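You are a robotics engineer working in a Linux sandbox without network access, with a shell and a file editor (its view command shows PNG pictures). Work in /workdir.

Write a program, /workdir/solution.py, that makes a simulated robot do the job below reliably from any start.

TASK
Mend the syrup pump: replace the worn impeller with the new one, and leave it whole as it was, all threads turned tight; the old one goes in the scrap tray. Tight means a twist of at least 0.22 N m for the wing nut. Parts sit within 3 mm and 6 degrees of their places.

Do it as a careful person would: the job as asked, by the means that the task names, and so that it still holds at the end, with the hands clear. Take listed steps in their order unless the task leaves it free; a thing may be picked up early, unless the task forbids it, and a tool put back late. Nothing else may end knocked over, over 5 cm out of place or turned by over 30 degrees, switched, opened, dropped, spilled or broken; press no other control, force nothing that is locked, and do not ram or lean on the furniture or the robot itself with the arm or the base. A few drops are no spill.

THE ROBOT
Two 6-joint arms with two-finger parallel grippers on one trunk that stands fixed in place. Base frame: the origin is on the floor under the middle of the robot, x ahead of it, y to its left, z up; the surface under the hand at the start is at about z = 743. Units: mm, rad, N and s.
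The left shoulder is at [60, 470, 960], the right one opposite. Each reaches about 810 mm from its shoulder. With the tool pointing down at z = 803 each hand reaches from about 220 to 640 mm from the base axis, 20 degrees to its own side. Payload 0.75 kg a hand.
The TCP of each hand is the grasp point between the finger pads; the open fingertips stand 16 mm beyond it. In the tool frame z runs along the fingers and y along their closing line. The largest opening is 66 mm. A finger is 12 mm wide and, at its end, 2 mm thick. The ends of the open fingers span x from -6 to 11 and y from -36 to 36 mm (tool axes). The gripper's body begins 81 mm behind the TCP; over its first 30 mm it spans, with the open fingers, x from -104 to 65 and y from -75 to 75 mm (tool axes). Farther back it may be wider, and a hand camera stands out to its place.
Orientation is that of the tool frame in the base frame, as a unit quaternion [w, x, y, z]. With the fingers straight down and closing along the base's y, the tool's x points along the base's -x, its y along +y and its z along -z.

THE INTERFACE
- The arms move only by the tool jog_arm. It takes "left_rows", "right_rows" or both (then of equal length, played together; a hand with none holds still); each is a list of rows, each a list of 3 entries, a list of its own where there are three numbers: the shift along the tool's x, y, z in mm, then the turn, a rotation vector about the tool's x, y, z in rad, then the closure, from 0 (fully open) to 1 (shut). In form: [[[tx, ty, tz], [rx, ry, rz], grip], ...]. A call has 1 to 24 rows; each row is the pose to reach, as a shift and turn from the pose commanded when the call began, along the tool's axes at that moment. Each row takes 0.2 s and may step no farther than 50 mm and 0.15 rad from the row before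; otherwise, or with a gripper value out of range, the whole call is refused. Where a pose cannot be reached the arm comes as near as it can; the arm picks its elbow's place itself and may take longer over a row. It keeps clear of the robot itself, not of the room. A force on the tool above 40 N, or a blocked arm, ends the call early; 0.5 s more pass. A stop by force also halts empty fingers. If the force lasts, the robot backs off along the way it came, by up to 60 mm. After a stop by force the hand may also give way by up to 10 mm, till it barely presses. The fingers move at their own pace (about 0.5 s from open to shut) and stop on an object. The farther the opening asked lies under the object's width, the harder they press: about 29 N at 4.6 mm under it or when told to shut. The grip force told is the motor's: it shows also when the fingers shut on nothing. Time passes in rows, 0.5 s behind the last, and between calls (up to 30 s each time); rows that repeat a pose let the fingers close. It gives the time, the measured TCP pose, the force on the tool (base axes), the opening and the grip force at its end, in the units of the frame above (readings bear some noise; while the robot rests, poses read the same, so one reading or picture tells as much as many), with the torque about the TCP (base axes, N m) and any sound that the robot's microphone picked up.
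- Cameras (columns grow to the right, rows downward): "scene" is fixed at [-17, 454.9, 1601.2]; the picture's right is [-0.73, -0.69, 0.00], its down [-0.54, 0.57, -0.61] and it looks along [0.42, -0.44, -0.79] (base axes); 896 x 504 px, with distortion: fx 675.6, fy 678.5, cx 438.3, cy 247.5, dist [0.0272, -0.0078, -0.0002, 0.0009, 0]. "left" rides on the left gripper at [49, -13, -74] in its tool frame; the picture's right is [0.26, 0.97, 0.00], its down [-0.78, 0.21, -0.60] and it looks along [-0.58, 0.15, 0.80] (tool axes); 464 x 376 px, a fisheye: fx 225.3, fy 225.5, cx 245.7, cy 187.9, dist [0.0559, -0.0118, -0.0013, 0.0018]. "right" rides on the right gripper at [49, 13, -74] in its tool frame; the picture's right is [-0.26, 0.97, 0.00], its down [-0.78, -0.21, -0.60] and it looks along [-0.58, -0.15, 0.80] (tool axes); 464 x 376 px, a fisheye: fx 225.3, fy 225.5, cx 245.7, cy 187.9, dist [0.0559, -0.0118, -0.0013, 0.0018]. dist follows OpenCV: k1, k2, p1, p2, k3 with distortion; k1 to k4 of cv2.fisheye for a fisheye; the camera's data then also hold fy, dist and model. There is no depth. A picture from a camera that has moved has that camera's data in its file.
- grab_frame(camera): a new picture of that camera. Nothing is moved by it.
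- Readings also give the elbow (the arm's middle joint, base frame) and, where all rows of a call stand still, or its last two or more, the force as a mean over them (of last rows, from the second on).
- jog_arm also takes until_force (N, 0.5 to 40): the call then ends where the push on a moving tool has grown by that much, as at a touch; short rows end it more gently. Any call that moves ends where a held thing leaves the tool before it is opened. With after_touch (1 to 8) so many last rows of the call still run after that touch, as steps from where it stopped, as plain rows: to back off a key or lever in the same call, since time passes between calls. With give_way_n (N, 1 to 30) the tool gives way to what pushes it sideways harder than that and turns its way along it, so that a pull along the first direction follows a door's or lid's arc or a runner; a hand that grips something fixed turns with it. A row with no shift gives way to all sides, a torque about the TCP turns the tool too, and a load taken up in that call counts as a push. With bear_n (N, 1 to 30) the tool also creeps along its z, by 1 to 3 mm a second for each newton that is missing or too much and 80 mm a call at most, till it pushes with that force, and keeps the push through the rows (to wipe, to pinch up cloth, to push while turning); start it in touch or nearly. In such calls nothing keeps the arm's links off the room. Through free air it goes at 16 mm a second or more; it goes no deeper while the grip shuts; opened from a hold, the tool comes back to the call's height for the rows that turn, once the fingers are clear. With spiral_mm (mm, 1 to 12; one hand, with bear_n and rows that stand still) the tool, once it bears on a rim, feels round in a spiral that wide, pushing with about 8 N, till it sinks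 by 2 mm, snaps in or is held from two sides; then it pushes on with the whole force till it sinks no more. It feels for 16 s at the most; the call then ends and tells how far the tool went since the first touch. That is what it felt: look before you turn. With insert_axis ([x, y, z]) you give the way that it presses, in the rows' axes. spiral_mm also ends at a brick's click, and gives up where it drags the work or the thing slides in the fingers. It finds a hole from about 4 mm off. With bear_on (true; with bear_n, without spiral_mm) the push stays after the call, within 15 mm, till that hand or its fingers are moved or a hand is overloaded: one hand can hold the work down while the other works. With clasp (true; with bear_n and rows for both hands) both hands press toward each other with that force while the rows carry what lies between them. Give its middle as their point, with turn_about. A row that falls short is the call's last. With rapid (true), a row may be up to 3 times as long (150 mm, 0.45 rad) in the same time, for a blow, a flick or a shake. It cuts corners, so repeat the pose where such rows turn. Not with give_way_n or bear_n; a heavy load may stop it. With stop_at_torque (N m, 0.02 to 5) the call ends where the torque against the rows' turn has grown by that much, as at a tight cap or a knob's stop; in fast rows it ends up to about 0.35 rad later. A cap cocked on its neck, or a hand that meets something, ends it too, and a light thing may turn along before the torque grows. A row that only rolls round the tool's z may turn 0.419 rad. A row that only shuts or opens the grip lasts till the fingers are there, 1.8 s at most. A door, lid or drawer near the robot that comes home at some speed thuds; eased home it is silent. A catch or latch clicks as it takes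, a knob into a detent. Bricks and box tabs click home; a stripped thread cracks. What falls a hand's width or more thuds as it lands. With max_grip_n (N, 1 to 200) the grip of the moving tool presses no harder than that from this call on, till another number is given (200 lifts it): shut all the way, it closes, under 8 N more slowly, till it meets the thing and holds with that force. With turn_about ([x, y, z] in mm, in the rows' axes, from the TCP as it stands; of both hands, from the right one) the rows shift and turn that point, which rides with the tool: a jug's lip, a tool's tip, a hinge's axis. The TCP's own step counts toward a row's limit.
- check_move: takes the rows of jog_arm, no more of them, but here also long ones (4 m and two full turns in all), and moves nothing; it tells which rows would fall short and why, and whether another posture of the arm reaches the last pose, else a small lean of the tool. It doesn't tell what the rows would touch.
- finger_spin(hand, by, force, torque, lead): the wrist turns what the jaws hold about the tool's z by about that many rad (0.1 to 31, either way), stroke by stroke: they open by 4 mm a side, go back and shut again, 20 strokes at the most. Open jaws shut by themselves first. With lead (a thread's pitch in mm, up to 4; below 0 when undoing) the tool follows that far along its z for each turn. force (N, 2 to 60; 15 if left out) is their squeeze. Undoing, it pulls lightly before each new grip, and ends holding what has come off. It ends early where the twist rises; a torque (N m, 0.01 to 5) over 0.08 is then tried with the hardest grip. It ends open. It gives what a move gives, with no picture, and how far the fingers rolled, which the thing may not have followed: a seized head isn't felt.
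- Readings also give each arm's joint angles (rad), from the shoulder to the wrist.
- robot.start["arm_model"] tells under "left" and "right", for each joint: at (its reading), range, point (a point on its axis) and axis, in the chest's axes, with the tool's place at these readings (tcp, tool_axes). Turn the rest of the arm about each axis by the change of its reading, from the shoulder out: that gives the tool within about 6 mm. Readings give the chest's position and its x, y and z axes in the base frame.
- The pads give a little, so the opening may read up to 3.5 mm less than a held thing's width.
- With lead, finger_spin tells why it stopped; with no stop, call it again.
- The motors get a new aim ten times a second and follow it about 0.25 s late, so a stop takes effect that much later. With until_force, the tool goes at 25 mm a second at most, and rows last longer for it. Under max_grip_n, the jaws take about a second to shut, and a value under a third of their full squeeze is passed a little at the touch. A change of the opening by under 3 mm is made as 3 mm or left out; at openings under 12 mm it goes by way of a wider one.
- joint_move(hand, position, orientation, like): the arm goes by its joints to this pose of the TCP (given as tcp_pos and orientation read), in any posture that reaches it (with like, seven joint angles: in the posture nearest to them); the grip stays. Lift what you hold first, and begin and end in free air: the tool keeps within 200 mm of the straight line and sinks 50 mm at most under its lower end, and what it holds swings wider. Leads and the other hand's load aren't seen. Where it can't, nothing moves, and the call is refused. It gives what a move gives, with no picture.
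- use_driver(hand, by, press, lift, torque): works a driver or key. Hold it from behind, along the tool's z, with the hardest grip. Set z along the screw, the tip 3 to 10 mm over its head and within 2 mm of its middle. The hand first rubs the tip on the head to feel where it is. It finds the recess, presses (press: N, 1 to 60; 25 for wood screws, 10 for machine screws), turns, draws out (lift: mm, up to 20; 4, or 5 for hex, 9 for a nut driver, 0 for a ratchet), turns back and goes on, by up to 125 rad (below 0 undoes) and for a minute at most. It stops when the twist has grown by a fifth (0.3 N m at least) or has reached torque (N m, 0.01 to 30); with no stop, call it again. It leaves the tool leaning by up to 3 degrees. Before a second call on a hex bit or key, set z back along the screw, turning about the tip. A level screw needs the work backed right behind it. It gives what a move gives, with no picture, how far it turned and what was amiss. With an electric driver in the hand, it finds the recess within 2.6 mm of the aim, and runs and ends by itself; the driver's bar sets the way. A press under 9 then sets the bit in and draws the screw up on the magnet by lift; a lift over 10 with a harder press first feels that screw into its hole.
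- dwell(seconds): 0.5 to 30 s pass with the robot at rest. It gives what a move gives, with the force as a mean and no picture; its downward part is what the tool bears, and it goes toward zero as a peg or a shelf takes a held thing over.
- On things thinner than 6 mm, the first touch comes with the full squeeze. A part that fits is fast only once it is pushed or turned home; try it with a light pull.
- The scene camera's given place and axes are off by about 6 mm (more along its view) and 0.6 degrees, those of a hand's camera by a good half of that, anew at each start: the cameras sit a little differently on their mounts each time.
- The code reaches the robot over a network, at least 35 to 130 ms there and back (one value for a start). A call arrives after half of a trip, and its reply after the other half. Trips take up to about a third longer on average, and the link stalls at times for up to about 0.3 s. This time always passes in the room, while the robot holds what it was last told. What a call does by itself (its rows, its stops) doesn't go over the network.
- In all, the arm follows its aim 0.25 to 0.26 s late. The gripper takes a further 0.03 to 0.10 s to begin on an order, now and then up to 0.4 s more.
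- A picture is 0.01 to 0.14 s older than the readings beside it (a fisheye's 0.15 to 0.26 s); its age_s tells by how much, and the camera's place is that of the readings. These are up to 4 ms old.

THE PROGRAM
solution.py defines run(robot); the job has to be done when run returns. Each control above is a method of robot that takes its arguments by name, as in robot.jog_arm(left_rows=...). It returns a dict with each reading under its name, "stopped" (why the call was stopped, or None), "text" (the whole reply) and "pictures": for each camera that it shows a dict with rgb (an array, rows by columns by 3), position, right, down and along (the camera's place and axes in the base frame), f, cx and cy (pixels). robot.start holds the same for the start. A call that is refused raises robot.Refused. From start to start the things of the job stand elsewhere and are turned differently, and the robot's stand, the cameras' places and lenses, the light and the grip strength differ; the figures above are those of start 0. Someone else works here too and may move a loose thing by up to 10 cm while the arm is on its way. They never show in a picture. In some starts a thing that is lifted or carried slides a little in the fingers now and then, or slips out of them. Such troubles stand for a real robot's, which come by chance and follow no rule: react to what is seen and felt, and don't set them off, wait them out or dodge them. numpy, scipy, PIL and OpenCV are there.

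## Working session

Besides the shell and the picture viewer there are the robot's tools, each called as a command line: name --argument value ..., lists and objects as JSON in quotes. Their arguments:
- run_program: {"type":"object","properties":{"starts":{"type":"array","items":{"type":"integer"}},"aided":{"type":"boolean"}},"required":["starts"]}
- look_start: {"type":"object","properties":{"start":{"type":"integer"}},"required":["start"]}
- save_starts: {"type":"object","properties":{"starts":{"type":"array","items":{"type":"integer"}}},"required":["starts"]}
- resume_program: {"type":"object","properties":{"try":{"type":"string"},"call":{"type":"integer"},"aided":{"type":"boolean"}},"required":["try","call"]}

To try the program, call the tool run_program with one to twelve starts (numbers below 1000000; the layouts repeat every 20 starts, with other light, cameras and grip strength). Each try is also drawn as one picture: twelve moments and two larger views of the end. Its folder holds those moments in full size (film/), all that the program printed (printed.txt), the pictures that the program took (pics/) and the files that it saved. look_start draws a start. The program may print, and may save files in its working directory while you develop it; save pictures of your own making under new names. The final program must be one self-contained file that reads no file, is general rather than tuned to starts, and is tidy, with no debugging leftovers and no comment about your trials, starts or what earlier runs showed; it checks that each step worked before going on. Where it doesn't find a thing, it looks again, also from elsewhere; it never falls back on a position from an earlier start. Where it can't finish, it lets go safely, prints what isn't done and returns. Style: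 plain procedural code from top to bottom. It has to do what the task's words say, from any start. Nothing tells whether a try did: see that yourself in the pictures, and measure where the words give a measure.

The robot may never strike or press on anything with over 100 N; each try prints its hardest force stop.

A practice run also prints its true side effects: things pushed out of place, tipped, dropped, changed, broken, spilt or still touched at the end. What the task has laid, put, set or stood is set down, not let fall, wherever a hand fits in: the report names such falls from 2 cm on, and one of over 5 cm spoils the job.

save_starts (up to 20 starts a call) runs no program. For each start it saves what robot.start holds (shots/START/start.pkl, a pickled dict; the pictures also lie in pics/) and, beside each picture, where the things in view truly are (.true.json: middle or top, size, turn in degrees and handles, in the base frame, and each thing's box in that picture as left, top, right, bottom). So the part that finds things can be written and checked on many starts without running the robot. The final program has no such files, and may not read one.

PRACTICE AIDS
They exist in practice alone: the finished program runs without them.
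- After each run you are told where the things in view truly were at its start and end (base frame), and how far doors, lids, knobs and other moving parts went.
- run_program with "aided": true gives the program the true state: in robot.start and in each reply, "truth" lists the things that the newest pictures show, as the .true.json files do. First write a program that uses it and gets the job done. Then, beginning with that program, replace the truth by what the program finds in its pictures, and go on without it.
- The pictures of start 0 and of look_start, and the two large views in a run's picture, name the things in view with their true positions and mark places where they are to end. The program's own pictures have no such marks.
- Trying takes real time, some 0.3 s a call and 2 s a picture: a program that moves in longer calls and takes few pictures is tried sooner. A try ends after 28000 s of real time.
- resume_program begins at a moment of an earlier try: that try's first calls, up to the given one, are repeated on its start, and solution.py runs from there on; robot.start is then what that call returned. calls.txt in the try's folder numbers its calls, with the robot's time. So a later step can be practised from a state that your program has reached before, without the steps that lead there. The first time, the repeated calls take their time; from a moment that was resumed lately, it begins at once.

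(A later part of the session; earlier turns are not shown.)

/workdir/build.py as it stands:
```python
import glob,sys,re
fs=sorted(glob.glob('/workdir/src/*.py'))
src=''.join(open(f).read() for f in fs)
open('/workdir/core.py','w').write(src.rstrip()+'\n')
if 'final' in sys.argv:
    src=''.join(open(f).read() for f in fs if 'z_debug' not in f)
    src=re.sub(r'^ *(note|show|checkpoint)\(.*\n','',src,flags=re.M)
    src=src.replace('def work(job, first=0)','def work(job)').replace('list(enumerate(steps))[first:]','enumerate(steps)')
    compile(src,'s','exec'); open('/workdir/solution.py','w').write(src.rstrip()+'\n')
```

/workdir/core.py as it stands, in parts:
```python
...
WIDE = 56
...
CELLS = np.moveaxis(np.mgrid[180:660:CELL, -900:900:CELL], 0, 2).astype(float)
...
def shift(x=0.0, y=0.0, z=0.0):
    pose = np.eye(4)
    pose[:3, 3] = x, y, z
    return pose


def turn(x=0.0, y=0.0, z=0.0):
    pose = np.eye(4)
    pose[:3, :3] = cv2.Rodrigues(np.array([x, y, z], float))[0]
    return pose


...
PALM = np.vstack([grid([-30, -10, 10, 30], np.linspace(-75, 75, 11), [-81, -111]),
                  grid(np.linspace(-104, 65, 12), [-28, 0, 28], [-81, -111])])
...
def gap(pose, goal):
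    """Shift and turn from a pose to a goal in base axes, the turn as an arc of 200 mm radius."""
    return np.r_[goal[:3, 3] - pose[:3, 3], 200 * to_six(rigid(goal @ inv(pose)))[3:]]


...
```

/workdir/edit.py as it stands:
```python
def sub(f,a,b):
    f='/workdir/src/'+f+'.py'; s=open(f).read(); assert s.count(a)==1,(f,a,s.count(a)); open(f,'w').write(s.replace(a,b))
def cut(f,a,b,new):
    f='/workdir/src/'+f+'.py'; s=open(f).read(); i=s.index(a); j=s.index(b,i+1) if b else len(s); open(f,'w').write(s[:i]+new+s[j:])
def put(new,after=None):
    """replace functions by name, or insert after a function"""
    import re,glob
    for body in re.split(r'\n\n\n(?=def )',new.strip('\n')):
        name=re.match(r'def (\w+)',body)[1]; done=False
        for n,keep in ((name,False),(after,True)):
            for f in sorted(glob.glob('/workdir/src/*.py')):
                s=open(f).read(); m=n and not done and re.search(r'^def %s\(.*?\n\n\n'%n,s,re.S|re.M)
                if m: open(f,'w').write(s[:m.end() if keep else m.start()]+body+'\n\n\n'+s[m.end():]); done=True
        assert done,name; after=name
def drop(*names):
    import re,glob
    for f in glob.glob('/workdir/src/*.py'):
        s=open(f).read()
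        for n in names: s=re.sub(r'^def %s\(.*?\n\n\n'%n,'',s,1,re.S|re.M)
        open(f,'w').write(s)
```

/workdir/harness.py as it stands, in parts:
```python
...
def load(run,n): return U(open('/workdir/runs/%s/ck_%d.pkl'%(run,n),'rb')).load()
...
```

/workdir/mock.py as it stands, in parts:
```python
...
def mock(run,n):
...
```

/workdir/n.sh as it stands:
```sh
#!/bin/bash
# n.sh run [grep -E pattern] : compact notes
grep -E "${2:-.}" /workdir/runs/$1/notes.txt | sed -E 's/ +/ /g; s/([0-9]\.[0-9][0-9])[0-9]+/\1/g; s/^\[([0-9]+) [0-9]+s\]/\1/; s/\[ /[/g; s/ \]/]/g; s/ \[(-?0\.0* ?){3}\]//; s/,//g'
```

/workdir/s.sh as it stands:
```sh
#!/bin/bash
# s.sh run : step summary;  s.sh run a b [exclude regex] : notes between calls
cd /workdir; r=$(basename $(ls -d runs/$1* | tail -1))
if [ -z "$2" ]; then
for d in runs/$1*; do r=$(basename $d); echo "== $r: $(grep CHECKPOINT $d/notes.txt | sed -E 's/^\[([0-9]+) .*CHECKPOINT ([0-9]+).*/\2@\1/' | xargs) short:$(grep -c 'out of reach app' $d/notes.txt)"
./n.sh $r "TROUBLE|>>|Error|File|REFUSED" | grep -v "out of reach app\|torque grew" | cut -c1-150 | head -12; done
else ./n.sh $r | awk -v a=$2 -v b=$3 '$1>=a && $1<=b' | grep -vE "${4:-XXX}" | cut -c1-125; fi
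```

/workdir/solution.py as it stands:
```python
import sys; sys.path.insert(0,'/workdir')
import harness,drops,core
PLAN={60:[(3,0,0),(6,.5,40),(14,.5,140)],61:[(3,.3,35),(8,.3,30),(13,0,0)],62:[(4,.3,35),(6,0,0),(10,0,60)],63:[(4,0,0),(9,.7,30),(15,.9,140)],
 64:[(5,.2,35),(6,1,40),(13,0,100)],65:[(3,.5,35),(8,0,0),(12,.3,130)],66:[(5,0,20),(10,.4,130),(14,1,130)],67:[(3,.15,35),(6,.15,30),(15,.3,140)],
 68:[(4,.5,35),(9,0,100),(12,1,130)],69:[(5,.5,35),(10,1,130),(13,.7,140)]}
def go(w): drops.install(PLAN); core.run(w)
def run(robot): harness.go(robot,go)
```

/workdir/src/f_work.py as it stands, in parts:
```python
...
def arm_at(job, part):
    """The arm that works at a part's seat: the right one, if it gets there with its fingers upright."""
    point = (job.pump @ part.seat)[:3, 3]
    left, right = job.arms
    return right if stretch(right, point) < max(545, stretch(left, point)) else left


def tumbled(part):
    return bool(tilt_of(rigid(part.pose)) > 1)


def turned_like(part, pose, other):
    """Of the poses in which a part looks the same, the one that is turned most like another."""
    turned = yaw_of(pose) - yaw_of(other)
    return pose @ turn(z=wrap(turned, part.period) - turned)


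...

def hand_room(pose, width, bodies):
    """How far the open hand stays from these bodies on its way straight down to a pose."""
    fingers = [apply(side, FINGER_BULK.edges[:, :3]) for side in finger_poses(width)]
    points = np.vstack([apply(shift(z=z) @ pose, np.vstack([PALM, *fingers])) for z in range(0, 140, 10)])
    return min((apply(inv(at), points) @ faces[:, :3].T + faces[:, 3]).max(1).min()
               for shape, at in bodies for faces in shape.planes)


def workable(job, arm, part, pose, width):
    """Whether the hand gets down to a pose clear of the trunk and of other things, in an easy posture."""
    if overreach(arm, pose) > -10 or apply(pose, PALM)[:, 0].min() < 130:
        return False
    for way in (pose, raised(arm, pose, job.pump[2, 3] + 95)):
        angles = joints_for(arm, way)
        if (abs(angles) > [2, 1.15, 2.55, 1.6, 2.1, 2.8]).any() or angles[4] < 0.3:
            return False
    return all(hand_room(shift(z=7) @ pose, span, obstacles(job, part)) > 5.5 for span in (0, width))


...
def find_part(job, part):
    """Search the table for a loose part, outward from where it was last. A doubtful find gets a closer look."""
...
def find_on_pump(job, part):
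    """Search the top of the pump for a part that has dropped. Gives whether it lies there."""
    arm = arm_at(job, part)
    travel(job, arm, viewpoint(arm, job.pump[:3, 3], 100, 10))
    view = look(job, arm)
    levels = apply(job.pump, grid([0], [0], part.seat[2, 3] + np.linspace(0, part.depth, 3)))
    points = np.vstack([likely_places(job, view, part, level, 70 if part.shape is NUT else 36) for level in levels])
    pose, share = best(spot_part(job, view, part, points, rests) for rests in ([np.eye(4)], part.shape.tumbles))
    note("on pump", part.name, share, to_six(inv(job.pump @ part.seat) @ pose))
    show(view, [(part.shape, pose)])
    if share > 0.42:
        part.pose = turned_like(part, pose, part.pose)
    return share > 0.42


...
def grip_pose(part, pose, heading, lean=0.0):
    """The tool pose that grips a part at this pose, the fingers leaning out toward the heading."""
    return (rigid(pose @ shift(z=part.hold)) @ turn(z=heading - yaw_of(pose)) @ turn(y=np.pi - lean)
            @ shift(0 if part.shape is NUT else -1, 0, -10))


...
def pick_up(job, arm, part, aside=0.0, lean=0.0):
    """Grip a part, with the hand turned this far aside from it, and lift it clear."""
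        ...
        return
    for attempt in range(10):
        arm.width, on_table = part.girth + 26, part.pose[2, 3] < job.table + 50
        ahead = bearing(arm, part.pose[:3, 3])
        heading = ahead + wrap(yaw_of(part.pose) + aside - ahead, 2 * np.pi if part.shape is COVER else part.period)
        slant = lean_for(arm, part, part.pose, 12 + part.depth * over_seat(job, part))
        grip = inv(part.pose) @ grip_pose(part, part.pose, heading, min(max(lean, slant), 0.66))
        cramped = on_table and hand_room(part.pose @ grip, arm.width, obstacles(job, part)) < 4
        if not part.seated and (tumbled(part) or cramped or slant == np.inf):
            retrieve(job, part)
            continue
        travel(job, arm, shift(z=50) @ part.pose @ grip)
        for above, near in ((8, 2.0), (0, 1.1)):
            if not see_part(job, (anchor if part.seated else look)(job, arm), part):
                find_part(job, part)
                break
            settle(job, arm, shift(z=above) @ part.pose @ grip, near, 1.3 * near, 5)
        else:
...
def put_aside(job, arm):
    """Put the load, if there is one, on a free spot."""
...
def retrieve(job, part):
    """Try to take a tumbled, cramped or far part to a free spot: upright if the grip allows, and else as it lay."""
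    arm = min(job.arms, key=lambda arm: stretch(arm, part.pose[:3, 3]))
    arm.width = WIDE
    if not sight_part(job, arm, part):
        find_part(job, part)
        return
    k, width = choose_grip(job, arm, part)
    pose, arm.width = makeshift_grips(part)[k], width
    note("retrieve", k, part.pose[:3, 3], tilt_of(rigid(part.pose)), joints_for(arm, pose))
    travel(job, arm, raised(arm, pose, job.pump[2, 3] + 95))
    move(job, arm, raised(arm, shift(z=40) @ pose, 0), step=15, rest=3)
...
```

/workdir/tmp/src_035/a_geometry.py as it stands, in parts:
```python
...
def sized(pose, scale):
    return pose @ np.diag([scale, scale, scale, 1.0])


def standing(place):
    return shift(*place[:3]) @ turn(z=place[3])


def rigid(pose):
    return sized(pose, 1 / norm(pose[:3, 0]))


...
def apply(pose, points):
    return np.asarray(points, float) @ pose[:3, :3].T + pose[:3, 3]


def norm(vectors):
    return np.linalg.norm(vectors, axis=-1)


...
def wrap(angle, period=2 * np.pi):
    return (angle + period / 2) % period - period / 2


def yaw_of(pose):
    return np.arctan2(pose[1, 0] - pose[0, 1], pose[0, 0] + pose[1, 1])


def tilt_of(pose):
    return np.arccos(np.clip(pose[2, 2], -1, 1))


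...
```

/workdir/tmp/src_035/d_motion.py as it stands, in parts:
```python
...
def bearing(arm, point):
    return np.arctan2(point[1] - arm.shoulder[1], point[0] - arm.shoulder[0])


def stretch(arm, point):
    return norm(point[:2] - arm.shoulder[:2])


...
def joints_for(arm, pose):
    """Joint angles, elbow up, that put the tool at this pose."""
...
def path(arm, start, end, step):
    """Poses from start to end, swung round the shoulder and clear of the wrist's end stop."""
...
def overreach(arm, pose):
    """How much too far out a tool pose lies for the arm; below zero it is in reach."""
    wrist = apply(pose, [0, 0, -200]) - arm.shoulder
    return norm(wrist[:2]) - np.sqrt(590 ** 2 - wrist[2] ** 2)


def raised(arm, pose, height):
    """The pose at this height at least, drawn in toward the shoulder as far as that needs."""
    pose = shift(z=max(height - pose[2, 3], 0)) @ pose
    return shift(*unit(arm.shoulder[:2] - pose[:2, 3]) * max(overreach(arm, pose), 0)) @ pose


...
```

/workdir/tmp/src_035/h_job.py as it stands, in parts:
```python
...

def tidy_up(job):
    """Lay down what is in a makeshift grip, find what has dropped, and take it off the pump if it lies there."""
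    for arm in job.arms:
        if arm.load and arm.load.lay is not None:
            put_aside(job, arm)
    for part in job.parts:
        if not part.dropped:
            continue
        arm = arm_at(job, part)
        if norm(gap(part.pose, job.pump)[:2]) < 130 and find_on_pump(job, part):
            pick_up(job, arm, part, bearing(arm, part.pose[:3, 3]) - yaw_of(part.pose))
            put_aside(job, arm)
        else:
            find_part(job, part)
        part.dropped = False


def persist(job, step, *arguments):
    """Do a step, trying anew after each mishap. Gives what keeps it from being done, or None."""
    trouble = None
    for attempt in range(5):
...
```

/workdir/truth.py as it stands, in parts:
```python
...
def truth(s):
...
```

```bash
cd /workdir && python - <<'E'
from edit import *
sub('f_work','''    if overreach(arm, pose) > -10 or apply(pose, PALM)[:, 0].min() < 130:
''','''    if overreach(arm, pose) > -10 or by_trunk(pose):
''')
put('''
def by_trunk(pose):
    return apply(pose, PALM)[:, 0].min() < 130
''','hand_room')
sub('f_work','''        if not part.seated and (tumbled(part) or cramped or slant == np.inf):
''','''        if not part.seated and (tumbled(part) or cramped or by_trunk(part.pose @ grip) or slant == np.inf):
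''')
sub('f_work','''    if share > 0.42:
        part.pose = turned_like(part, pose, part.pose)
    return share > 0.42
''','''    found = share > 0.42 and pose[2, 3] > levels[0, 2] - 4
    if found:
        part.pose = turned_like(part, pose, part.pose)
    return found
''')
put('''
def tidy_up(job):
    """Lay down what is in a makeshift grip, find what has dropped, and take it off the pump or the tray."""
    for arm in job.arms:
        if arm.load and arm.load.lay is not None:
            put_aside(job, arm)
    for part in job.parts:
        if not part.dropped:
            continue
        arm = arm_at(job, part)
        in_the_way = norm(gap(part.pose, job.pump)[:2]) < 130 and find_on_pump(job, part)
        if not in_the_way:
            find_part(job, part)
            red = job.ground[norm(CELLS - part.pose[:2, 3]) < part.shape.radius + 30, 2].mean()
            arm, in_the_way = nearest_arm(job, part), red > 0.1 and part is not job.worn
        if in_the_way:
            pick_up(job, arm, part, bearing(arm, part.pose[:3, 3]) - yaw_of(part.pose))
            put_aside(job, arm)
        part.dropped = False
''')
put('''
def nearest_arm(job, part):
    return min(job.arms, key=lambda arm: stretch(arm, part.pose[:3, 3]))
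''','arm_at')
sub('f_work','''    arm = min(job.arms, key=lambda arm: stretch(arm, part.pose[:3, 3]))
    arm.width = WIDE''','''    arm = nearest_arm(job, part)
    arm.width = WIDE''')
E
python build.py; cat harness.py | head -70; ls runs/035_start60 | grep ck; ls runs/035_start61 | grep ck;  ls runs/035_start63 | grep ck
```

```text
"""dev wrapper: logs calls, notes, overlays and checkpoints"""
import os; os.environ['OMP_NUM_THREADS']='1'; os.environ['OPENBLAS_NUM_THREADS']='1'
import pickle,time,copy,traceback,numpy as np,cv2
import core,dbg
from PIL import Image
np.set_printoptions(precision=3,suppress=True,linewidth=220)
SH=lambda:{k:v for k,v in vars(core).items() if k.isupper() and hasattr(v,'edges')}
class P(pickle.Pickler):
    def persistent_id(s,o): return next((k for k,v in SH().items() if v is o),None) if isinstance(o,core.SimpleNamespace) else None
class U(pickle.Unpickler):
    def persistent_load(s,k): return SH()[k]
def load(run,n): return U(open('/workdir/runs/%s/ck_%d.pkl'%(run,n),'rb')).load()
class Wrap:
    def __init__(s,robot,n0=0):
        s.r=robot; s.start=robot.start; s.Refused=robot.Refused; s.log=[('start',{},robot.start)]; s.n=n0; s.t=0
        s.f=open('notes.txt','w'); os.makedirs('ov',exist_ok=True); s.k=0
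        core.note=s.note; core.show=s.show; core.checkpoint=s.checkpoint
    def __getattr__(s,n):
        def f(**k):
            try: r=getattr(s.r,n)(**k)
            except s.Refused as e: s.note('REFUSED',n,e); raise
            s.n+=1; s.t=r.get('time_s',s.t); s.log.append((n,k,{a:b for a,b in r.items() if a!='pictures'}))
            extra={a:b for a,b in r.items() if b and not a.startswith(('left_','right_','chest')) and a not in('text','time_s','truth','pictures','taken') and 'joints allow' not in a and 'stops so far' not in a}
            if extra: s.note('  >>',n,extra)
            return r
        return f
    def note(s,*a):
        print('[%d %.0fs]'%(s.n,s.t),*[('%.3f'%x if isinstance(x,(float,np.floating)) else x) for x in a],file=s.f,flush=True)
    def show(s,view,bodies,tag=''):
        s.k+=1; d={k:v for k,v in vars(view).items() if k in('camera','fisheye','cast','lens','focal','centre','tool','width','read','joints')}
        d['png']=cv2.imencode('.png',view.rgb.astype(np.uint8))[1]
        name=lambda sh:[k for k,v in vars(core).items() if v is sh][0]
        d['bodies']=[(name(sh),p) for sh,p in bodies]; d['blockers']=[(name(sh),p) for sh,p in view.blockers]; d['truth']=s.log[-1][2].get('truth')
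        pickle.dump(d,open('ov/%04d_%03d%s.pkl'%(s.n,s.k,tag),'wb'))
    def checkpoint(s,job,name):
        r=job.robot; job.robot=None
        for v in job.sightings:
            for k in ('rgb','dx','dy','light','gold','blue','red','brown','blockers'): vars(v).pop(k,None)
        P(open('ck_%d.pkl'%s.n,'wb')).dump(job); job.robot=r; s.note('CHECKPOINT',name)
    def resume(s,run,n):
        job=load(run,n); job.robot=s; s.n=n; return job
    def close(s): pickle.dump(s.log,open('log.pkl','wb'))
def go(robot,fn):
    w=Wrap(robot)
    try: fn(w)
    except Exception as e: print('EXC',repr(e)[:200]); w.note(traceback.format_exc())
    finally: w.close()
ck_0.pkl
ck_170.pkl
ck_19.pkl
ck_254.pkl
ck_345.pkl
ck_380.pkl
ck_382.pkl
ck_40.pkl
ck_552.pkl
ck_57.pkl
ck_0.pkl
ck_138.pkl
ck_20.pkl
ck_249.pkl
ck_331.pkl
ck_370.pkl
ck_373.pkl
ck_40.pkl
ck_420.pkl
ck_451.pkl
ck_484.pkl
ck_50.pkl
ck_500.pkl
ck_529.pkl
ck_699.pkl
ck_0.pkl
ck_125.pkl
ck_19.pkl
ck_233.pkl
ck_312.pkl
ck_350.pkl
ck_353.pkl
ck_359.pkl
ck_39.pkl
ck_452.pkl
ck_49.pkl
```

```bash
cd /workdir && ./s.sh 035_start61 680 690 | cut -c1-250; python - <<'E'
import pickle,numpy as np,harness,core
log=pickle.load(open('runs/035_start61/log.pkl','rb'))
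r=log[684][2]; print(r['text'][:900])
job=harness.load('035_start61',699)
arm=job.arms[1]
for p in job.nuts:
    print(p.pose[:3,3],core.tilt_of(core.rigid(p.pose)))
    ahead=core.bearing(arm,p.pose[:3,3]); h=ahead+core.wrap(core.yaw_of(p.pose)-ahead,p.period)
    g=core.grip_pose(p,p.pose,h); print(core.joints_for(arm,g),core.joints_for(arm,core.raised(arm,g,job.pump[2,3]+95)),core.apply(g,core.PALM)[:,0].min(), h)
E
```

```text
681 find wing nut [227.31 -346.54 745.70] 0.00 0.50 []
683 see wing nut 0.58 0.58 [-2.53 0.73 2.38 0. -0.00 -0.01] 0.00
684 >> jog_arm {'right hand out of reach approached as far as the arm can': "row 4 (row 4: the arm would meet the robot's bod
684 TROUBLE put_on_nut the right arm fell short
689 see wing nut 0.58 0.58 [-0.76 0.05 -1.76 0. 0. 0.00] 0.00
690 >> jog_arm {'right hand out of reach approached as far as the arm can': "row 5 (row 5: the arm would meet the robot's bod
690 TROUBLE put_on_nut the right arm fell short
time_s: 1159.9
left_tcp_pos: [339.3, 555.9, 1048.9]
left_orientation: [0.04, 0.056, 0.996, -0.048]
left_ft_force: [0.8, 0.2, 1.5]
left_ft_torque: [-0.03, 0.2, -0.03]
left_grip_width: 39.2
left_finger_force: 0.1
left_joint angles: [-0.38, -0.244, 0.0, 1.876, 0.12, 1.478, -0.503]
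left_elbow: [45.9, 464.9, 1265.1]
right_tcp_pos: [227.6, -350.8, 791.0]
right_orientation: [-0.001, -0.375, 0.927, 0.015]
right_ft_force: [0.5, 1.7, 4.2]
right_ft_torque: [-0.14, 0.24, 0.08]
right_grip_width: 39.6
right_finger_force: 0.1
right_joint angles: [0.59, 0.03, 0.0, 2.639, 0.065, 0.469, -0.239]
right_elbow: [116.9, -432.1, 1258.1]
right hand out of reach, approached as far as the arm can: row 4 (row 4: the arm would meet the robot's body; short by 9.0 mm and 0.0 rad)
right joints allow a turn about the tool's z of: [1.396, 0.0]
chest position: [0.0, 0.1, 960.1]
chest axes: [[1.0, 0.0, 0.0], [0.0, 1.0, 0.0
[ 229.65  -344.942  747.728] 0.0001301281525672522
[ 0.635  0.164  2.627 -0.001  0.351 -0.211] [ 0.635 -0.398  2.402 -0.     1.138 -0.212] 153.60070340202725 0.8459563432222136
[ 435.462 -272.424  738.826] 0.0015949872295905007
[ 0.484  0.6    1.787 -0.001  0.754  0.047] [ 0.484  0.281  1.622 -0.001  1.237  0.047] 364.51810431610465 0.4370876285601181
[ 347.065 -374.958  746.923] 0.0022640384797980484
[0.318 0.332 2.292 0.004 0.52  0.067] [ 0.318 -0.09   2.11   0.002  1.122  0.069] 277.3157644862067 0.24658281666497434
```

```bash
cd /workdir && python - <<'E'
from edit import *
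drop('by_trunk')
put('''
def too_near(arm, pose):
    """Whether the hand would meet the robot's own body at this pose."""
    return apply(pose, PALM)[:, 0].min() < 130 or joints_for(arm, pose)[2] > 2.55
''','hand_room')
sub('f_work','or by_trunk(pose):','or too_near(arm, pose):')
sub('f_work','by_trunk(part.pose @ grip)','too_near(arm, part.pose @ grip)')
E
python build.py; python - <<'E'
import glob,json,numpy as np
xs=[]
for f in sorted(glob.glob('/workdir/shots/*/pics/*scene*.true.json')):
    t=json.load(open(f))
    t=t if isinstance(t,list) else t.get('things',t)
    for o in t:
        if 'new' in o['name']: xs.append(o.get('middle') or o.get('top'))
xs=np.array(xs); print(len(xs),xs.min(0),xs.max(0),np.sort(np.hypot(xs[:,0]-60,xs[:,1]+470)).round()[:8])
E
cat mock.py | tail -40
```

```text
from dbg import *
import harness
def mock(run,n):
    job=harness.load(run,n)
    for p in job.parts: vars(p).setdefault('lay',None); vars(p).setdefault('dropped',False)
    def jog(job,arm,aims,**k):
        Q=np.array([joints_for(arm,a) for a in aims]); arm.aim=aims[-1]; q=Rotation.from_matrix(arm.aim[:3,:3]).as_quat()
        if Q[:,4].min()<.25 or abs(Q[:,5]).max()>3 or Q[:,1].max()>1.2: print('  !!',Q.min(0),Q.max(0))
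        job.reading={**job.reading,arm.name+'_tcp_pos':arm.aim[:3,3],arm.name+'_orientation':q[[3,0,1,2]],arm.name+'_joint angles':np.insert(Q[-1],2,0),arm.name+'_grip_width':max(arm.width,15),arm.name+'_ft_force':[0,0,0]}
    core.jog=jog; core.look=lambda j,a:None; core.see_part=lambda *a:True; core.see_held=lambda *a:True; core.chart=lambda *a:0
    core.note=lambda *a:a[0] not in('settle','slide') and print(*a)
    def slide(job,arm,goal,*a,**k): core.move(job,arm,shift(z=18*bool(arm.load))@goal); return 1
    core.slide=slide
    for a in job.arms: a.drag*=0; accept_pose(job,a)
    return job
if __name__=='__main__':
  for xy,yaw in (((282,-588),0),((282,-588),3),((340,-255),2),((450,300),-2.5),((340,-255),None)):
    job=mock('030_start29',776); nut=job.nuts[2]
    nut.pose=sized(standing([*xy,job.table,yaw or 0]),job.scale)@(NUT.tumbles[3] if yaw is not None else np.eye(4)); print('--',xy,yaw)
    try: pick_up(job,job.arms[1],nut)
    except Failed as e: print(e)
    print(tilt_of(rigid(nut.pose)))Traceback (most recent call last):
  File "<stdin>", line 8, in <module>
    return umr_minimum(a, axis, None, out, keepdims, initial, where)
TypeError: '<=' not supported between instances of 'NoneType' and 'NoneType'
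```

```bash
cd /workdir && cat truth.py | head -20; f=$(ls shots/*/pics/*scene*.true.json | head -1); head -c 700 $f
```

```text
import json,pickle,numpy as np
def truth(s):
    T={}
    for c in ['scene','left','right']:
        for t in json.load(open(f'/workdir/shots/{s}/pics/000_{c}.true.json'))['things']:
            if 'centre' in t: T[(t['name'],tuple(t['centre']))]=t
    o={}
    for (n,_),t in T.items(): o.setdefault(n,[]).append(t)
    return o
{"time_s": 0.0, "things": [{"name": "syrup pump", "centre": [386.0, 30.0, 802.0], "size": [168.0, 239.0, 118.0], "yaw": -135.0, "tilt": 0, "foot_top_z": [743.0, 861.0], "box": [379, 199, 503, 356]}, {"name": "new impeller", "centre": [403.0, -369.0, 774.0], "size": [63.0, 55.0, 46.0], "yaw": 15.0, "tilt": 0, "foot_top_z": [751.0, 797.0], "box": [571, 116, 608, 153]}, {"name": "pump cover", "centre": [360.0, 56.0, 861.0], "size": [132.0, 121.0, 34.0], "yaw": -135.0, "tilt": 0, "foot_top_z": [844.0, 878.0], "box": [391, 230, 493, 302]}, {"name": "wing nut", "centre": [395.0, 22.0, 864.0], "size": [40.0, 16.0, 23.0], "yaw": 71.0, "tilt": 0, "foot_top_z": [853.0, 876.0], "box": [426, 217, 453, 2
```

```bash
cd /workdir && python - <<'E'
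from truth import *
import os
xs=np.array([truth(s)['new impeller'][0]['centre'] for s in sorted(map(int,os.listdir('shots'))) if 'new impeller' in truth(s)])
print(len(xs),xs.min(0),xs.max(0),np.sort(np.hypot(xs[:,0]-60,xs[:,1]+470)).round())
E
python - <<'E'
import sys; sys.path.insert(0,'/workdir')
from mock import *
job=mock('035_start61',699); core.sight_part=lambda *a:True
nut=job.nuts[0]
try: pick_up(job,job.arms[1],nut); print('ok',nut.pose[:3,3])
except Failed as e: print(e)
job=mock('035_start63',452); core.sight_part=lambda *a:True
for a in job.arms:
    print(a.name,a.load and a.load.name)
    try: put_aside(job,a); print(job.worn.pose[:3,3],tilt_of(rigid(job.worn.pose)))
    except Failed as e: print(e)
E
```

```text
20 [ 273. -638.  758.] [ 503. -194.  781.] [217. 242. 255. 272. 279. 315. 320. 335. 340. 357. 358. 372. 373. 386.
 393. 398. 409. 446. 463. 477.]
retrieve 10 [ 229.65  -344.942  747.728] 0.0001301281525672522 [ 0.682  0.302  2.408 -0.073  0.729 -0.103]
pinch 15 [ 0.002  0.001 -4.004]
lay [ 384.    -603.     741.087] 2.1073424255447017e-08 [-0.39   0.598  1.84   0.001  1.004  0.001]
shut wing nut 15 0.0
ok [ 383.997 -602.999  741.094]
left worn impeller
lay [376.554 194.896 786.077] 2.320717230822627 [0.759 0.486 1.799 0.    0.856 1.623]
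[376.554 194.896 786.077] 2.3207171184609017
right None
[376.554 194.896 786.077] 2.3207171184609017
```

```bash
cd /workdir && python - <<'E'
import pickle,glob,numpy as np
out=[]
for f in sorted(glob.glob('runs/0[23]*/log.pkl')):
    try: log=pickle.load(open(f,'rb'))
    except Exception as e: continue
    b=max((r for n,k,r in log if 'right_joint angles' in r),key=lambda r:r['right_joint angles'][3])
    if b['right_joint angles'][3]>2.42: print(f[5:16],b['right_joint angles'],b['right_tcp_pos'],round(np.hypot(b['right_tcp_pos'][0]-60,b['right_tcp_pos'][1]+470)),sum("robot's body" in r.get('text','') for n,k,r in log))
E
```

```text
020_start2/ [-0.188, 0.194, 0.0, 2.494, 0.033, 0.283, -0.075] [337.3, -521.4, 776.8] 282 0
022_start21 [0.922, -0.29, 0.0, 2.44, 0.051, 0.991, 0.016] [187.7, -287.8, 900.4] 222 0
027_start41 [0.922, -0.288, 0.0, 2.436, 0.052, 0.993, -0.009] [187.9, -286.7, 901.4] 224 0
029_start33 [0.871, -0.332, 0.0, 2.459, -0.04, 0.96, 0.01] [209.7, -302.7, 905.0] 224 0
030_start31 [0.208, 0.024, 0.0, 2.583, -0.024, 0.539, -0.469] [274.1, -427.3, 800.5] 218 0
030_start35 [-0.054, 0.147, 0.0, 2.473, -0.03, 0.515, -0.073] [313.6, -486.4, 788.5] 254 0
030_start53 [0.876, -0.335, 0.0, 2.461, -0.052, 0.96, 0.014] [209.6, -303.3, 905.3] 224 0
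032_start22 [0.119, -0.241, 0.0, 2.71, 0.026, 0.67, -0.07] [231.8, -446.1, 831.0] 173 0
032_start46 [-0.457, -0.302, 0.0, 2.475, 0.007, 0.953, 0.023] [256.4, -565.2, 894.8] 218 0
033_start22 [0.735, -0.337, 0.0, 2.676, 0.016, 0.78, -0.072] [190.3, -349.1, 854.8] 178 4
033_start31 [0.59, -0.733, 0.0, 2.716, -0.033, 1.157, 0.007] [162.3, -408.6, 903.0] 119 4
033_start46 [0.307, -0.286, 0.0, 2.456, -0.017, 0.946, 0.031] [275.9, -404.5, 896.2] 226 0
033_start53 [0.579, -0.276, 0.0, 2.47, -0.045, 0.88, 0.017] [258.8, -348.6, 890.5] 233 0
034_start61 [0.925, -0.298, 0.0, 2.445, 0.052, 0.993, 0.01] [185.9, -288.4, 901.5] 221 0
034_start65 [0.255, 0.042, 0.0, 2.489, -0.058, 0.628, 0.086] [294.8, -415.7, 811.6] 241 0
034_start70 [-0.059, 0.225, 0.0, 2.431, -0.031, 0.4, 0.026] [341.4, -488.8, 774.7] 282 0
034_start71 [0.209, 0.017, 0.0, 2.59, -0.024, 0.532, -0.475] [274.0, -427.4, 801.1] 218 0
035_start61 [0.59, 0.031, 0.0, 2.641, 0.065, 0.466, -0.234] [227.7, -350.7, 790.7] 206 3
035_start65 [0.26, 0.112, 0.0, 2.513, -0.368, 0.387, 0.223] [329.2, -426.4, 795.4] 273 0
035_start66 [0.422, 0.18, 0.0, 2.454, -0.002, 0.496, -0.262] [298.1, -363.3, 782.9] 261 0
```

```bash
cd /workdir && python - <<'E'
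import pickle,glob,numpy as np
from core import *
np.set_printoptions(precision=0,suppress=True)
for f in sorted(glob.glob('runs/03*/log.pkl')):
    try: log=pickle.load(open(f,'rb'))
    except Exception as e: continue
    rows=[]
    for i,(n,k,r) in enumerate(log):
        if 'right_joint angles' not in r: continue
        for a in ('left','right'):
            w,x,y,z=r[a+'_orientation']; P=shift(*r[a+'_tcp_pos'])@turn(*Rotation.from_quat([x,y,z,w]).as_rotvec())
            p=apply(P,PALM); p=p[p[:,2]<885]
            if len(p): rows.append((p[:,0].min(),i,p[p[:,0].argmin()],P[:3,3],apply(P,[49,13,-74]),"robot's body" in r.get('text','')))
    if rows:
        for bad in (False,True):
            rr=[r for r in rows if r[-1]==bad]
            if rr:
                b=min(rr,key=lambda r:r[0])
                if b[0]<205 or bad: print(f[5:16],*b[1:])
E
```

```text
030_start31 429 [ 203. -388.  881.] [ 274. -428.  800.] [ 228. -448.  874.] False
033_start50 82 [ 190. -694.  885.] [ 265. -670.  802.] [ 251. -717.  876.] False
034_start68 592 [ 197. -370.  873.] [ 303. -357.  792.] [ 350. -373.  867.] False
034_start71 474 [ 202. -389.  881.] [ 274. -428.  801.] [ 228. -448.  875.] False
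035_start61 685 [ 155. -320.  874.] [ 228. -351.  791.] [ 184. -378.  865.] False
035_start61 684 [ 155. -320.  874.] [ 228. -351.  791.] [ 184. -378.  865.] True
035_start63 443 [164.  92. 885.] [237.  99. 802.] [244. 146. 878.] False
```

```bash
cd /workdir && python - <<'E'
from edit import *
put('''
def too_near(arm, pose):
    """Whether the hand would meet the robot's trunk or the plate that its arms stand on."""
    x, _, z = apply(pose, PALM).T
    return (x < np.where(z < arm.shoulder[2] - 80, 180, 130)).any()
''')
E
python build.py; python - <<'E'
import sys; sys.path.insert(0,'/workdir')
from mock import *
job=mock('035_start61',699); core.sight_part=lambda *a:True
nut=job.nuts[0]; print(job.arms[1].shoulder)
for xy,yaw in (((229,-345),.85),((229,-345),2),((210,-500),0),((245,-420),1.5),((262,-420),1.5)):
  nut.pose=sized(standing([*xy,job.table+8,yaw]),job.scale); job.arms[1].load=None; print('--',xy)
  try: pick_up(job,job.arms[1],nut); print('ok',nut.pose[:3,3])
  except Failed as e: print(e)
E
```

```text
[  60.  -469.9  960.1]
-- (229, -345)
retrieve 15 [ 229.    -345.     749.087] 2.1073424255447017e-08 [ 0.19   0.371  2.446  0.646  0.833 -2.795]
pinch 15 [-0.  0. -4.]
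lay [ 384.    -603.     741.087] 0.0 [-0.704  0.583  2.011  0.734  0.918 -2.475]
shut wing nut 15 0.0
ok [ 384.002 -602.998  741.088]
-- (229, -345)
retrieve 12 [ 229.    -345.     749.087] 0.0 [0.589 0.296 2.41  0.071 0.733 0.1  ]
pinch 15 [ 0.001  0.001 -4.004]
lay [ 384.    -603.     741.087] 0.0 [-0.391  0.598  1.841  0.002  1.004  0.004]
shut wing nut 15 0.0
ok [ 383.997 -602.999  741.094]
-- (210, -500)
retrieve 17 [ 210.    -500.     749.087] 0.0 [-0.111  0.401  2.402 -0.078  0.938 -0.046]
pinch 15 [ 0.004 -0.001 -4.013]
lay [ 384.    -603.     741.087] 0.0 [-0.388  0.794  1.551 -0.003  1.397 -0.005]
shut wing nut 15 0.0
ok [ 384.    -603.     741.087]
-- (245, -420)
retrieve 12 [ 245.    -420.     749.087] 0.0 [0.182 0.262 2.484 0.117 0.691 0.151]
pinch 15 [ 0. -0. -4.]
lay [ 384.    -603.     741.087] 0.0 [-0.391  0.598  1.841  0.002  1.004  0.004]
shut wing nut 15 0.0
ok [ 383.997 -602.999  741.094]
-- (262, -420)
shut wing nut 15 0.0
ok [ 262.    -420.     749.087]
```

```bash
cd /workdir && cat src/c_vision.py src/e_calibrate.py
```

```text
# ---------------------------------------------------------------- reading pictures

def make_view(picture, cast=None):
    """A picture with its lens, its gradients and how gold, brown, blue and red each pixel is."""
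    fisheye = picture.get("model") == "fisheye"
    dist = list(picture.get("dist", [0.0] * 5))
    u, _, v = np.linalg.svd(np.c_[picture["right"], picture["down"], picture["along"]])
    camera = shift(*picture["position"])
    camera[:3, :3] = u @ v
    rgb = picture["rgb"].astype(np.float32)
    lab = cv2.GaussianBlur(cv2.cvtColor(rgb / 255, cv2.COLOR_RGB2Lab), (0, 0), 0.7)
    dx, dy = cv2.Sobel(lab, -1, 1, 0) / 8, cv2.Sobel(lab, -1, 0, 1) / 8
    level = np.log(cv2.GaussianBlur(rgb, (0, 0), 0.6) + 12)
    if cast is None:
        chroma = (level - level[..., 1:2])[lab[..., 0] > np.median(lab[..., 0])]
        cast = np.median(chroma[np.ptp(chroma, axis=1) < 0.4], axis=0)
    r, g, b = np.moveaxis(level - cast, 2, 0)
    return SimpleNamespace(
        rgb=rgb, camera=camera, fisheye=fisheye, cast=cast, dx=dx, dy=dy, light=lab[..., 0], blockers=[],
        lens=[*(dist[3::-1] if fisheye else [dist[4], dist[1], dist[0]]), 1.0],
        focal=np.array([picture["f"], picture.get("fy", picture["f"])]),
        centre=np.array([picture["cx"], picture["cy"]]),
        grain=max(0.9, 2.2 * float(np.median(norm(dx)))),
        gold=ramp(g - b, 0.15, 0.4) * ramp(r - g, -0.12, 0.0) * ramp(g - b - 0.7 * (r - g), -0.05, 0.1),
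        brown=ramp(r - b, 0.25, 0.45),
        blue=ramp(b - r, 0.2, 0.45),
        red=ramp(r - g, 0.35, 0.6) * ramp(0.7 * (r - g) - (g - b), -0.05, 0.1))


def ramp(values, low, high):
    return np.clip((values - low) / (high - low), 0, 1)


def hidden(view, points, bodies):
    """Which points lie outside the picture or behind one of the (shape, pose) bodies."""
    pixels = project(view, apply(inv(view.camera), points))
    lost = (pixels < 2).any(1) | (pixels > np.array(view.light.shape[::-1]) - 3).any(1)
    if view.fisheye:
        lost |= norm(pixels - view.centre) > 1.1 * view.focal[0]
    for shape, pose in [*bodies, *view.blockers]:
        eye = apply(inv(pose), view.camera[:3, 3])
        sight = (apply(inv(pose), points) - eye).astype(np.float32)
        for faces in shape.planes:
            rest = np.flatnonzero(~lost)
            rate = sight[rest] @ faces[:, :3].T.astype(np.float32) + 1e-6
            cut = -(faces[:, :3] @ eye + faces[:, 3] + 0.15).astype(np.float32) / rate
            enter = np.where(rate < 0, cut, 0).max(1, initial=0)
            lost[rest] = enter < np.where(rate > 0, cut, 1).min(1, initial=1)
    return lost


def clearance(free):
    """For each cell of a map, the distance to the nearest that isn't free."""
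    return CELL * cv2.distanceTransform(np.pad(free, 1).astype(np.uint8), cv2.DIST_L2, 5)[1:-1, 1:-1]


def bare(view):
    """How surely each pixel shows a bare stretch of table or board."""
    level = np.log(cv2.GaussianBlur(view.rgb, (0, 0), 1.2) + 20)
    contrast = cv2.morphologyEx(level, cv2.MORPH_GRADIENT, np.ones((4, 4), np.uint8)).max(2)
    return (1 - ramp(contrast, 0.08, 0.16)) * (1 - view.red) * (1 - view.gold)


def outline(view, shape, pose, others=()):
    """The edge samples of a shape that show in the view."""
    edges = shape.edges
    sight = apply(inv(pose), view.camera[:3, 3]) - edges[:, :3]
    first, second = (edges[:, 6:9] * sight).sum(1) > 0, (edges[:, 9:] * sight).sum(1) > 0
    sharp = (edges[:, 6:9] * edges[:, 9:]).sum(1) < 0.5
    edges = edges[(first != second) | (first & sharp)]
    return edges[~hidden(view, apply(pose, edges[:, :3]), [(shape, pose), *others])]


def nearest_edges(view, edges, pose, reach):
    """For each sample: the normal in the picture, the best edge along it and whether there is one."""
    local = inv(view.camera) @ pose
    pixels = project(view, apply(local, edges[:, :3]))
    along = unit(project(view, apply(local, edges[:, :3] + 0.1 * edges[:, 3:6])) - pixels)
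    normal = along[:, ::-1] * [-1, 1]
    steps = np.arange(-reach - 0.5, reach + 0.6, 0.5)
    line = pixels[:, None] + normal[:, None] * steps[:, None]
    dx, dy = sample(view.dx, line), sample(view.dy, line)
    across = cv2.blur(norm(dx * normal[:, None, :1] + dy * normal[:, None, 1:]), (3, 1))
    askew = norm(dx * along[:, None, :1] + dy * along[:, None, 1:])[:, 1:-1]
    before, here, after = across[:, :-2], across[:, 1:-1], across[:, 2:]
    peak = (here > before) & (here >= after) & (here > view.grain) & (askew < 0.6 * here)
    merit = peak * np.sqrt(here) * np.exp(-(steps[1:-1] / reach) ** 2)
    offset = steps[1:-1] + 0.25 * (after - before) / np.maximum(2 * here - before - after, 1e-6)
    pick = offset[np.arange(len(edges)), merit.argmax(1)]
    return normal, pixels + normal * pick[:, None], merit.max(1) > 0


def fit_outline(view, sights, spread, reaches, start=None, noise=1.2):
    """Fit parameters, zero give or take spread, so that outlines lie on the picture's edges.

    sights holds (edge samples, function from parameters to their pose) pairs.
    Gives the parameters, the share of samples that lie on an edge, and their information.
    """
    spread = np.asarray(spread, float)
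    x = np.zeros(len(spread)) if start is None else np.array(start, float)
    sights = [(edges, pose_at) for edges, pose_at in sights if len(edges)]
    if sum(len(edges) for edges, _ in sights) < 12:
        return x, 0.0, np.zeros((len(x), len(x)))
    to_camera = inv(view.camera)

    def pixels(y):
        return np.vstack([project(view, apply(to_camera @ pose_at(y), e[:, :3])) for e, pose_at in sights])

    for reach in reaches:
        matches = [nearest_edges(view, edges, pose_at(x), reach) for edges, pose_at in sights]
        normal, goal, found = (np.concatenate(column) for column in zip(*matches))
        now = pixels(x)
        miss = ((now - goal) * normal).sum(1)
        slope = np.stack([((pixels(x + d) - now) * normal).sum(1) for d in np.diag(spread / 100)], 1) * 100
        step = np.zeros(len(x))
        for _ in range(4):
            weight = found / (1 + ((miss + slope @ step) * 3 / reach) ** 2) ** 2 / noise ** 2
            info = slope.T @ (slope * weight[:, None])
            step = -np.linalg.solve(info + np.eye(len(x)), slope.T @ (weight * miss) + x / spread)
        x = x + step * spread
    share = np.mean(found * np.exp(-((miss + slope @ step) / 0.9) ** 2))
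    return x, share, info / np.outer(spread, spread)


def best(fits):
    """Of some fits, the one with the largest share of its outline on edges."""
    return max(fits, key=lambda fit: fit[1])


def fit_shape(view, shape, pose, spread, reaches=(4, 3, 2, 2), others=(), tries=1):
    """Refine a shape's pose from a few starts. Gives the pose, the share on edges and the information."""
    random = np.random.default_rng(0)
    sights = [(outline(view, shape, pose, others), lambda x: pose @ to_pose(x))]
    starts = [random.normal(0, 0.8, 6) * spread * (k > 0) for k in range(tries)]
    x = best(fit_outline(view, sights, spread, reaches, s) for s in starts)[0]
    sights = [(outline(view, shape, pose @ to_pose(x), others), sights[0][1])]
    x, share, info = fit_outline(view, sights, spread, (2, 2, 1.5), x)
    return pose @ to_pose(x), share, info


def pump_merit(view, places, scale=1.0):
    """How well the picture's colours match the shut pump at each (x, y, z, yaw) place."""
    cos, sin = np.cos(places[:, 3:]), np.sin(places[:, 3:])

    def colour(image, points):
        x, y, z = np.asarray(points, float).T * scale
        world = places[:, None, :3] + np.stack([cos * x - sin * y, sin * x + cos * y, 0 * cos + z], -1)
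        return sample(image, project(view, apply(inv(view.camera), world))).mean(1)

    size = 8 * view.focal[0] / norm(view.camera[:3, 3] - places[:, :3].mean(0))
    gold = np.sqrt(cv2.GaussianBlur(view.gold, (0, 0), size))
    blue = cv2.GaussianBlur(view.blue, (0, 0), size / 2)
    nuts = np.array([colour(gold, [apply(stud, [0, 0, 11])]) for stud in STUDS])
    disc = lathe([(34, 0)], 9)
    return (nuts.mean(0) + nuts.min(0) - colour(gold, disc) - colour(blue, disc)
            + 0.5 * colour(blue, grid([95, 120, 145], [-15, 15], [-65]))
            - 0.3 * colour(blue, [(130, -62, -73), (130, 62, -73), (205, 0, -73)]))


def edge_merit(view, edges, poses, blur):
    """How well the picture's edges match these edge samples at each pose."""
    if not len(edges):
        return np.zeros(len(poses))
    edges = edges[::len(edges) // 90 + 1].astype(np.float32)
    local = (inv(view.camera) @ poses).astype(np.float32).transpose(0, 2, 1)
    points = edges[:, :3] @ local[:, :3, :3] + local[:, 3:, :3]
    pixels = project(view, points)
    along = unit(project(view, points + edges[:, 3:6] @ local[:, :3, :3]) - pixels)
    xx, yy, xy = ((a * b).sum(2) for a, b in ((view.dx, view.dx), (view.dy, view.dy), (view.dx, view.dy)))
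    field = np.dstack([yy - xx, -2 * xy]) / (xx + yy + 3 * view.grain ** 2)[..., None]
    seen = sample(cv2.GaussianBlur(field, (0, 0), blur), pixels)
    u, v = along[..., 0], along[..., 1]
    return (seen[..., 0] * (u * u - v * v) + seen[..., 1] * 2 * u * v).mean(1)


def search_shape(view, shape, poses, spread, others=()):
    """Fit a shape, starting from the likeliest of many poses. Gives the pose and the share on edges."""
    merit = edge_merit(view, outline(view, shape, poses[len(poses) // 2], others), poses, 1.3)
    fits = [fit_shape(view, shape, poses[k], spread, others=others, tries=2)
            for k in np.argsort(-merit)[[0, 1, 3, 6, 10]]]
    return best(fits)[:2]


# ---------------------------------------------------------------- looking and calibrating

def finger_poses(width):
    return [np.diag([1.0, side, 1.0, 1.0]) @ shift(y=width / 2) for side in (1, -1)]


def look(job, arm):
    """A new view from the arm's camera, placed where that camera truly is."""
    picture = call(job, "grab_frame", camera=arm.name)["pictures"][arm.name]
    view = make_view(picture, arm.cast)
    view.arm, view.joints, view.width = arm, read_joints(job, arm), opening(job, arm)
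    view.read = view.camera @ inv(arm.given_mount)
    place_view(view)
    return view


def place_view(view):
    arm = view.arm
    view.tool = joint_error(arm, view.joints, arm.offsets) @ view.read
    view.camera = view.tool @ arm.mount
    view.blockers = [(FINGER_BULK, view.tool @ pose) for pose in finger_poses(view.width - 1)]


def carried(view):
    """What the hand holds, as a list of bodies that hide part of the view."""
    load = view.arm.load
    return [(load.shape, view.tool @ load.held)] if load else []


def calibrate_mount(job, arm):
    """Find how the camera sits on the hand, from the outline of the fingers."""
    spread = np.array([3, 3, 4, 0.005, 0.005, 0.005])
    random = np.random.default_rng(0)
    total, weighted, good = np.diag(spread ** -2.0), np.zeros(6), 0
    for width in (30, 66, 40, 55, 20, 66):
        set_opening(job, arm, width)
        view = look(job, arm)
        view.camera, view.blockers = arm.given_mount, []
        sights = []
        for pose in finger_poses(view.width):
            edges = outline(view, FINGER, pose)
            tip = edges[:, 2] > 15
            edges = edges[(edges[:, 2] > -22) & (tip | ((edges[:, 0] > 0) == (abs(edges[:, 4]) > 0.2)))]
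            sights.append((edges, lambda x, pose=pose: view.camera @ to_pose(x) @ inv(view.camera) @ pose))
        x, share, info = best(fit_outline(view, sights, spread, (20, 12, 8, 4, 2, 2), random.normal(0, spread), 0.5)
                              for _ in range(15))
        note("mount", arm.name, x, share)
        if share > 0.55:
            total, weighted, good = total + info, weighted + (info + np.diag(spread ** -2.0)) @ x, good + 1
        if good == 2:
            arm.mount = arm.given_mount @ inv(to_pose(np.linalg.solve(total, weighted)))
            return
    raise Failed("the %s camera doesn't show its fingers" % arm.name)


def adjust(job):
    """Solve for the pump's pose and scale and the arms' joint offsets over all sightings."""
    spread = np.radians([1.5, 0.5, 0.5, 3, 3, 3])
    slack = np.diag([0.5, 0.5, 0.5, 0.003, 0.003, 0.003]) ** 2
    roots = [np.linalg.cholesky(inv(inv(v.info + np.eye(6) * 1e-3) + slack)).T for v in job.sightings]

    def misses(x):
        found = [x[5:11] / spread, x[11:] / spread, [(x[4] - 1) / 0.04]]
        for view, root in zip(job.sightings, roots):
            offsets = x[5:11] if view.arm is job.arms[0] else x[11:]
            camera = joint_error(view.arm, view.joints, offsets) @ view.read @ view.arm.mount
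            seen = view.pump.copy()
            seen[:3, 3] *= x[4]
            found.append(root @ to_six(inv(standing(x)) @ camera @ seen))
        return np.concatenate(found)

    start = np.r_[job.pump[:3, 3], yaw_of(job.pump), job.scale, job.arms[0].offsets, job.arms[1].offsets]
    x = least_squares(misses, start, loss="soft_l1", x_scale=np.r_[5, 5, 5, [0.02] * 14], max_nfev=25).x
    job.scale, job.pump = x[4], sized(standing(x), x[4])
    for arm, offsets in zip(job.arms, (x[5:11], x[11:])):
        arm.offsets = arm.calibration = offsets
    job.table = x[2] + TABLE_Z * x[4]


def sight_pump(job, arm, rough):
    """Look at the shut pump and add what is seen to the calibration."""
    view = look(job, arm)
    guess = job.pump
    if rough:
        near = np.arange(-48, 49, 4)
        places = grid(near, near, [-24, -12, 0, 12, 24], np.arange(-0.2, 0.21, 0.05))
        places += np.r_[guess[:3, 3], yaw_of(guess)]
        guess = sized(standing(places[pump_merit(view, places, job.scale).argmax()]), job.scale)
    spread = np.array([2, 2, 6, 0.05, 0.05, 0.03]) if rough else np.array([3, 3, 3, 0.015, 0.015, 0.015])
    pose, share, view.info = fit_shape(view, SHUT_PUMP, guess, spread, (8, 6, 4, 3, 2), tries=30 if rough else 10)
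    note("sight", arm.name, share, to_six(inv(job.pump) @ pose))
    show(view, [(SHUT_PUMP, pose)])
    if share < 0.38:
        return False
    view.pump = sized(inv(view.camera) @ pose, 1 / job.scale)
    view.pump[:3, 3] /= job.scale
    job.sightings.append(view)
    adjust(job)
    if arm.cast is None:
        arm.cast = grey_of(view, pose)
    return True


def grey_of(view, pump):
    """The camera's colour cast, from the bare metal of the cover."""
    pixels = project(view, apply(inv(view.camera) @ pump, lathe([(30, 0), (36, 0), (8, 24)])))
    level = np.log(sample(view.rgb, pixels[None])[0] + 12)
    level = level[level.max(1) <= max(np.log(250), np.percentile(level.max(1), 20))]
    return np.median(level - level[:, 1:2], axis=0)


def viewpoint(arm, point, height, back, twist=0.0):
    """A tool pose above a point and short of it, from which the hand camera sees it."""
    heading = bearing(arm, point) + twist
    way = np.array([np.cos(heading), np.sin(heading), 0])
    stand = raised(arm, pointing(point - back * way, heading), point[2] + height)[:3, 3]
    ahead = point - stand + 30 * way
    return pointing(stand, np.arctan2(ahead[1], ahead[0]))


def measure_drag(job, arm):
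    """Work shoulder and elbow up and down to see how far their commands must lead them."""
    angles, nudge, leads = joints_for(arm, arm.aim), np.array([0, 0.01, 0.005, 0, 0, 0]), []
    for steps in ((-2, -4, -5, -6, -7, -7, -7), (-5, -3, -2, -1, 0, 0, 0)):
        jog(job, arm, [forward(arm, angles + k * nudge)[0] for k in steps])
        leads.append(angles + steps[-1] * nudge - read_joints(job, arm))
    arm.drag = np.clip((leads[1] - leads[0]) * [0, 0.4, 0.25, 0, 0, 0], 0, 0.025) / stretch(arm, arm.aim[:3, 3])
    note("drag", arm.name, 1000 * leads[0], 1000 * leads[1])


def calibrate(job, arm):
    """Circle the shut pump to learn where it stands and how the arm's readings are off."""
    travel(job, arm, viewpoint(arm, job.pump[:3, 3], 130, 40))
    measure_drag(job, arm)
    calibrate_mount(job, arm)
    seen = sight_pump(job, arm, True)
    for height, back, twist in ((100, 30, 1.2), (65, 20, 0.5), (60, 110, 0), (100, 30, -1.2), (65, 20, -0.4),
                                (150, 0, 0), (90, 60, 0.8), (90, 60, -0.8)):
        move(job, arm, viewpoint(arm, job.pump[:3, 3], height if seen else 140, back, twist), rest=3)
        seen += sight_pump(job, arm, seen < 2)
        if seen == 6:
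            break
    if seen < 4:
        raise Failed("the %s camera doesn't find the pump" % arm.name)


def anchor(job, arm, others=()):
    """Look at the pump and let the play in the arm's joints, or a slide of the pump, explain what is seen."""
    view = look(job, arm)
    random = np.random.default_rng(0)
    others = [*others, *carried(view)]

    def slid(x):
        return job.pump @ standing([x[6], x[7], 0, x[8]])

    def pump_at(x):
        camera = joint_error(arm, view.joints, arm.calibration + x[:6]) @ view.read @ arm.mount
        return view.camera @ inv(camera) @ slid(x)

    start, most = np.r_[arm.offsets - arm.calibration, 0, 0, 0], 0.0
    for loose, tries in ((0.05, 5), (3.0, 20)):
        if loose > 1:
            near = np.arange(-30, 31, 1.5)
            places = job.pump @ to_poses(grid(near, near, [0], [0], [0], np.arange(-0.3, 0.31, 0.025)))
            pose, share = search_shape(view, job.shape, places, [1, 1, 1, 0.005, 0.005, 0.015], others)
            if share > max(most + 0.1, 0.42):
                job.pump = sized(standing([*pose[:2, 3], job.pump[2, 3], yaw_of(pose)]), job.scale)
        sights = [(outline(view, job.shape, job.pump, others), pump_at)]
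        spread = np.array([0.003, 0.003, 0.004, 0.008, 0.008, 0.025, loose, loose, loose / 100])
        starts = [start + random.normal(0, spread) * (k > 0) for k in range(tries)]
        x, share, _ = best(fit_outline(view, sights, spread, (6, 4, 3, 2, 1.5), s) for s in starts)
        note("anchor", share, (1000 * x[:6]).round(), x[6:])
        most = max(most, share)
        if share > 0.42:
            job.pump, arm.offsets = slid(x), arm.calibration + x[:6]
            before = view.tool
            place_view(view)
            arm.goal = view.tool @ inv(before) @ arm.goal
            return view
    show(view, [(job.shape, job.pump)])
    if most < 0.3:
        raise Failed("the pump doesn't show where it stood")
    return view


def start_job(robot):
    job = SimpleNamespace(robot=robot, reading=robot.start, sightings=[], scale=1.0, shape=SHUT_PUMP,
                          ground=np.zeros((*CELLS.shape[:2], 3), np.float32))
    job.arms = [make_arm(job, name) for name in SIDE]
    places = grid(np.arange(180, 600, 8), np.arange(-450, 450, 8), [845], np.arange(0, 6.28, 0.14))
    merit = sum(pump_merit(make_view(p), places) for p in robot.start["pictures"].values())
    job.pump = standing(places[merit.argmax()])
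    return job
```

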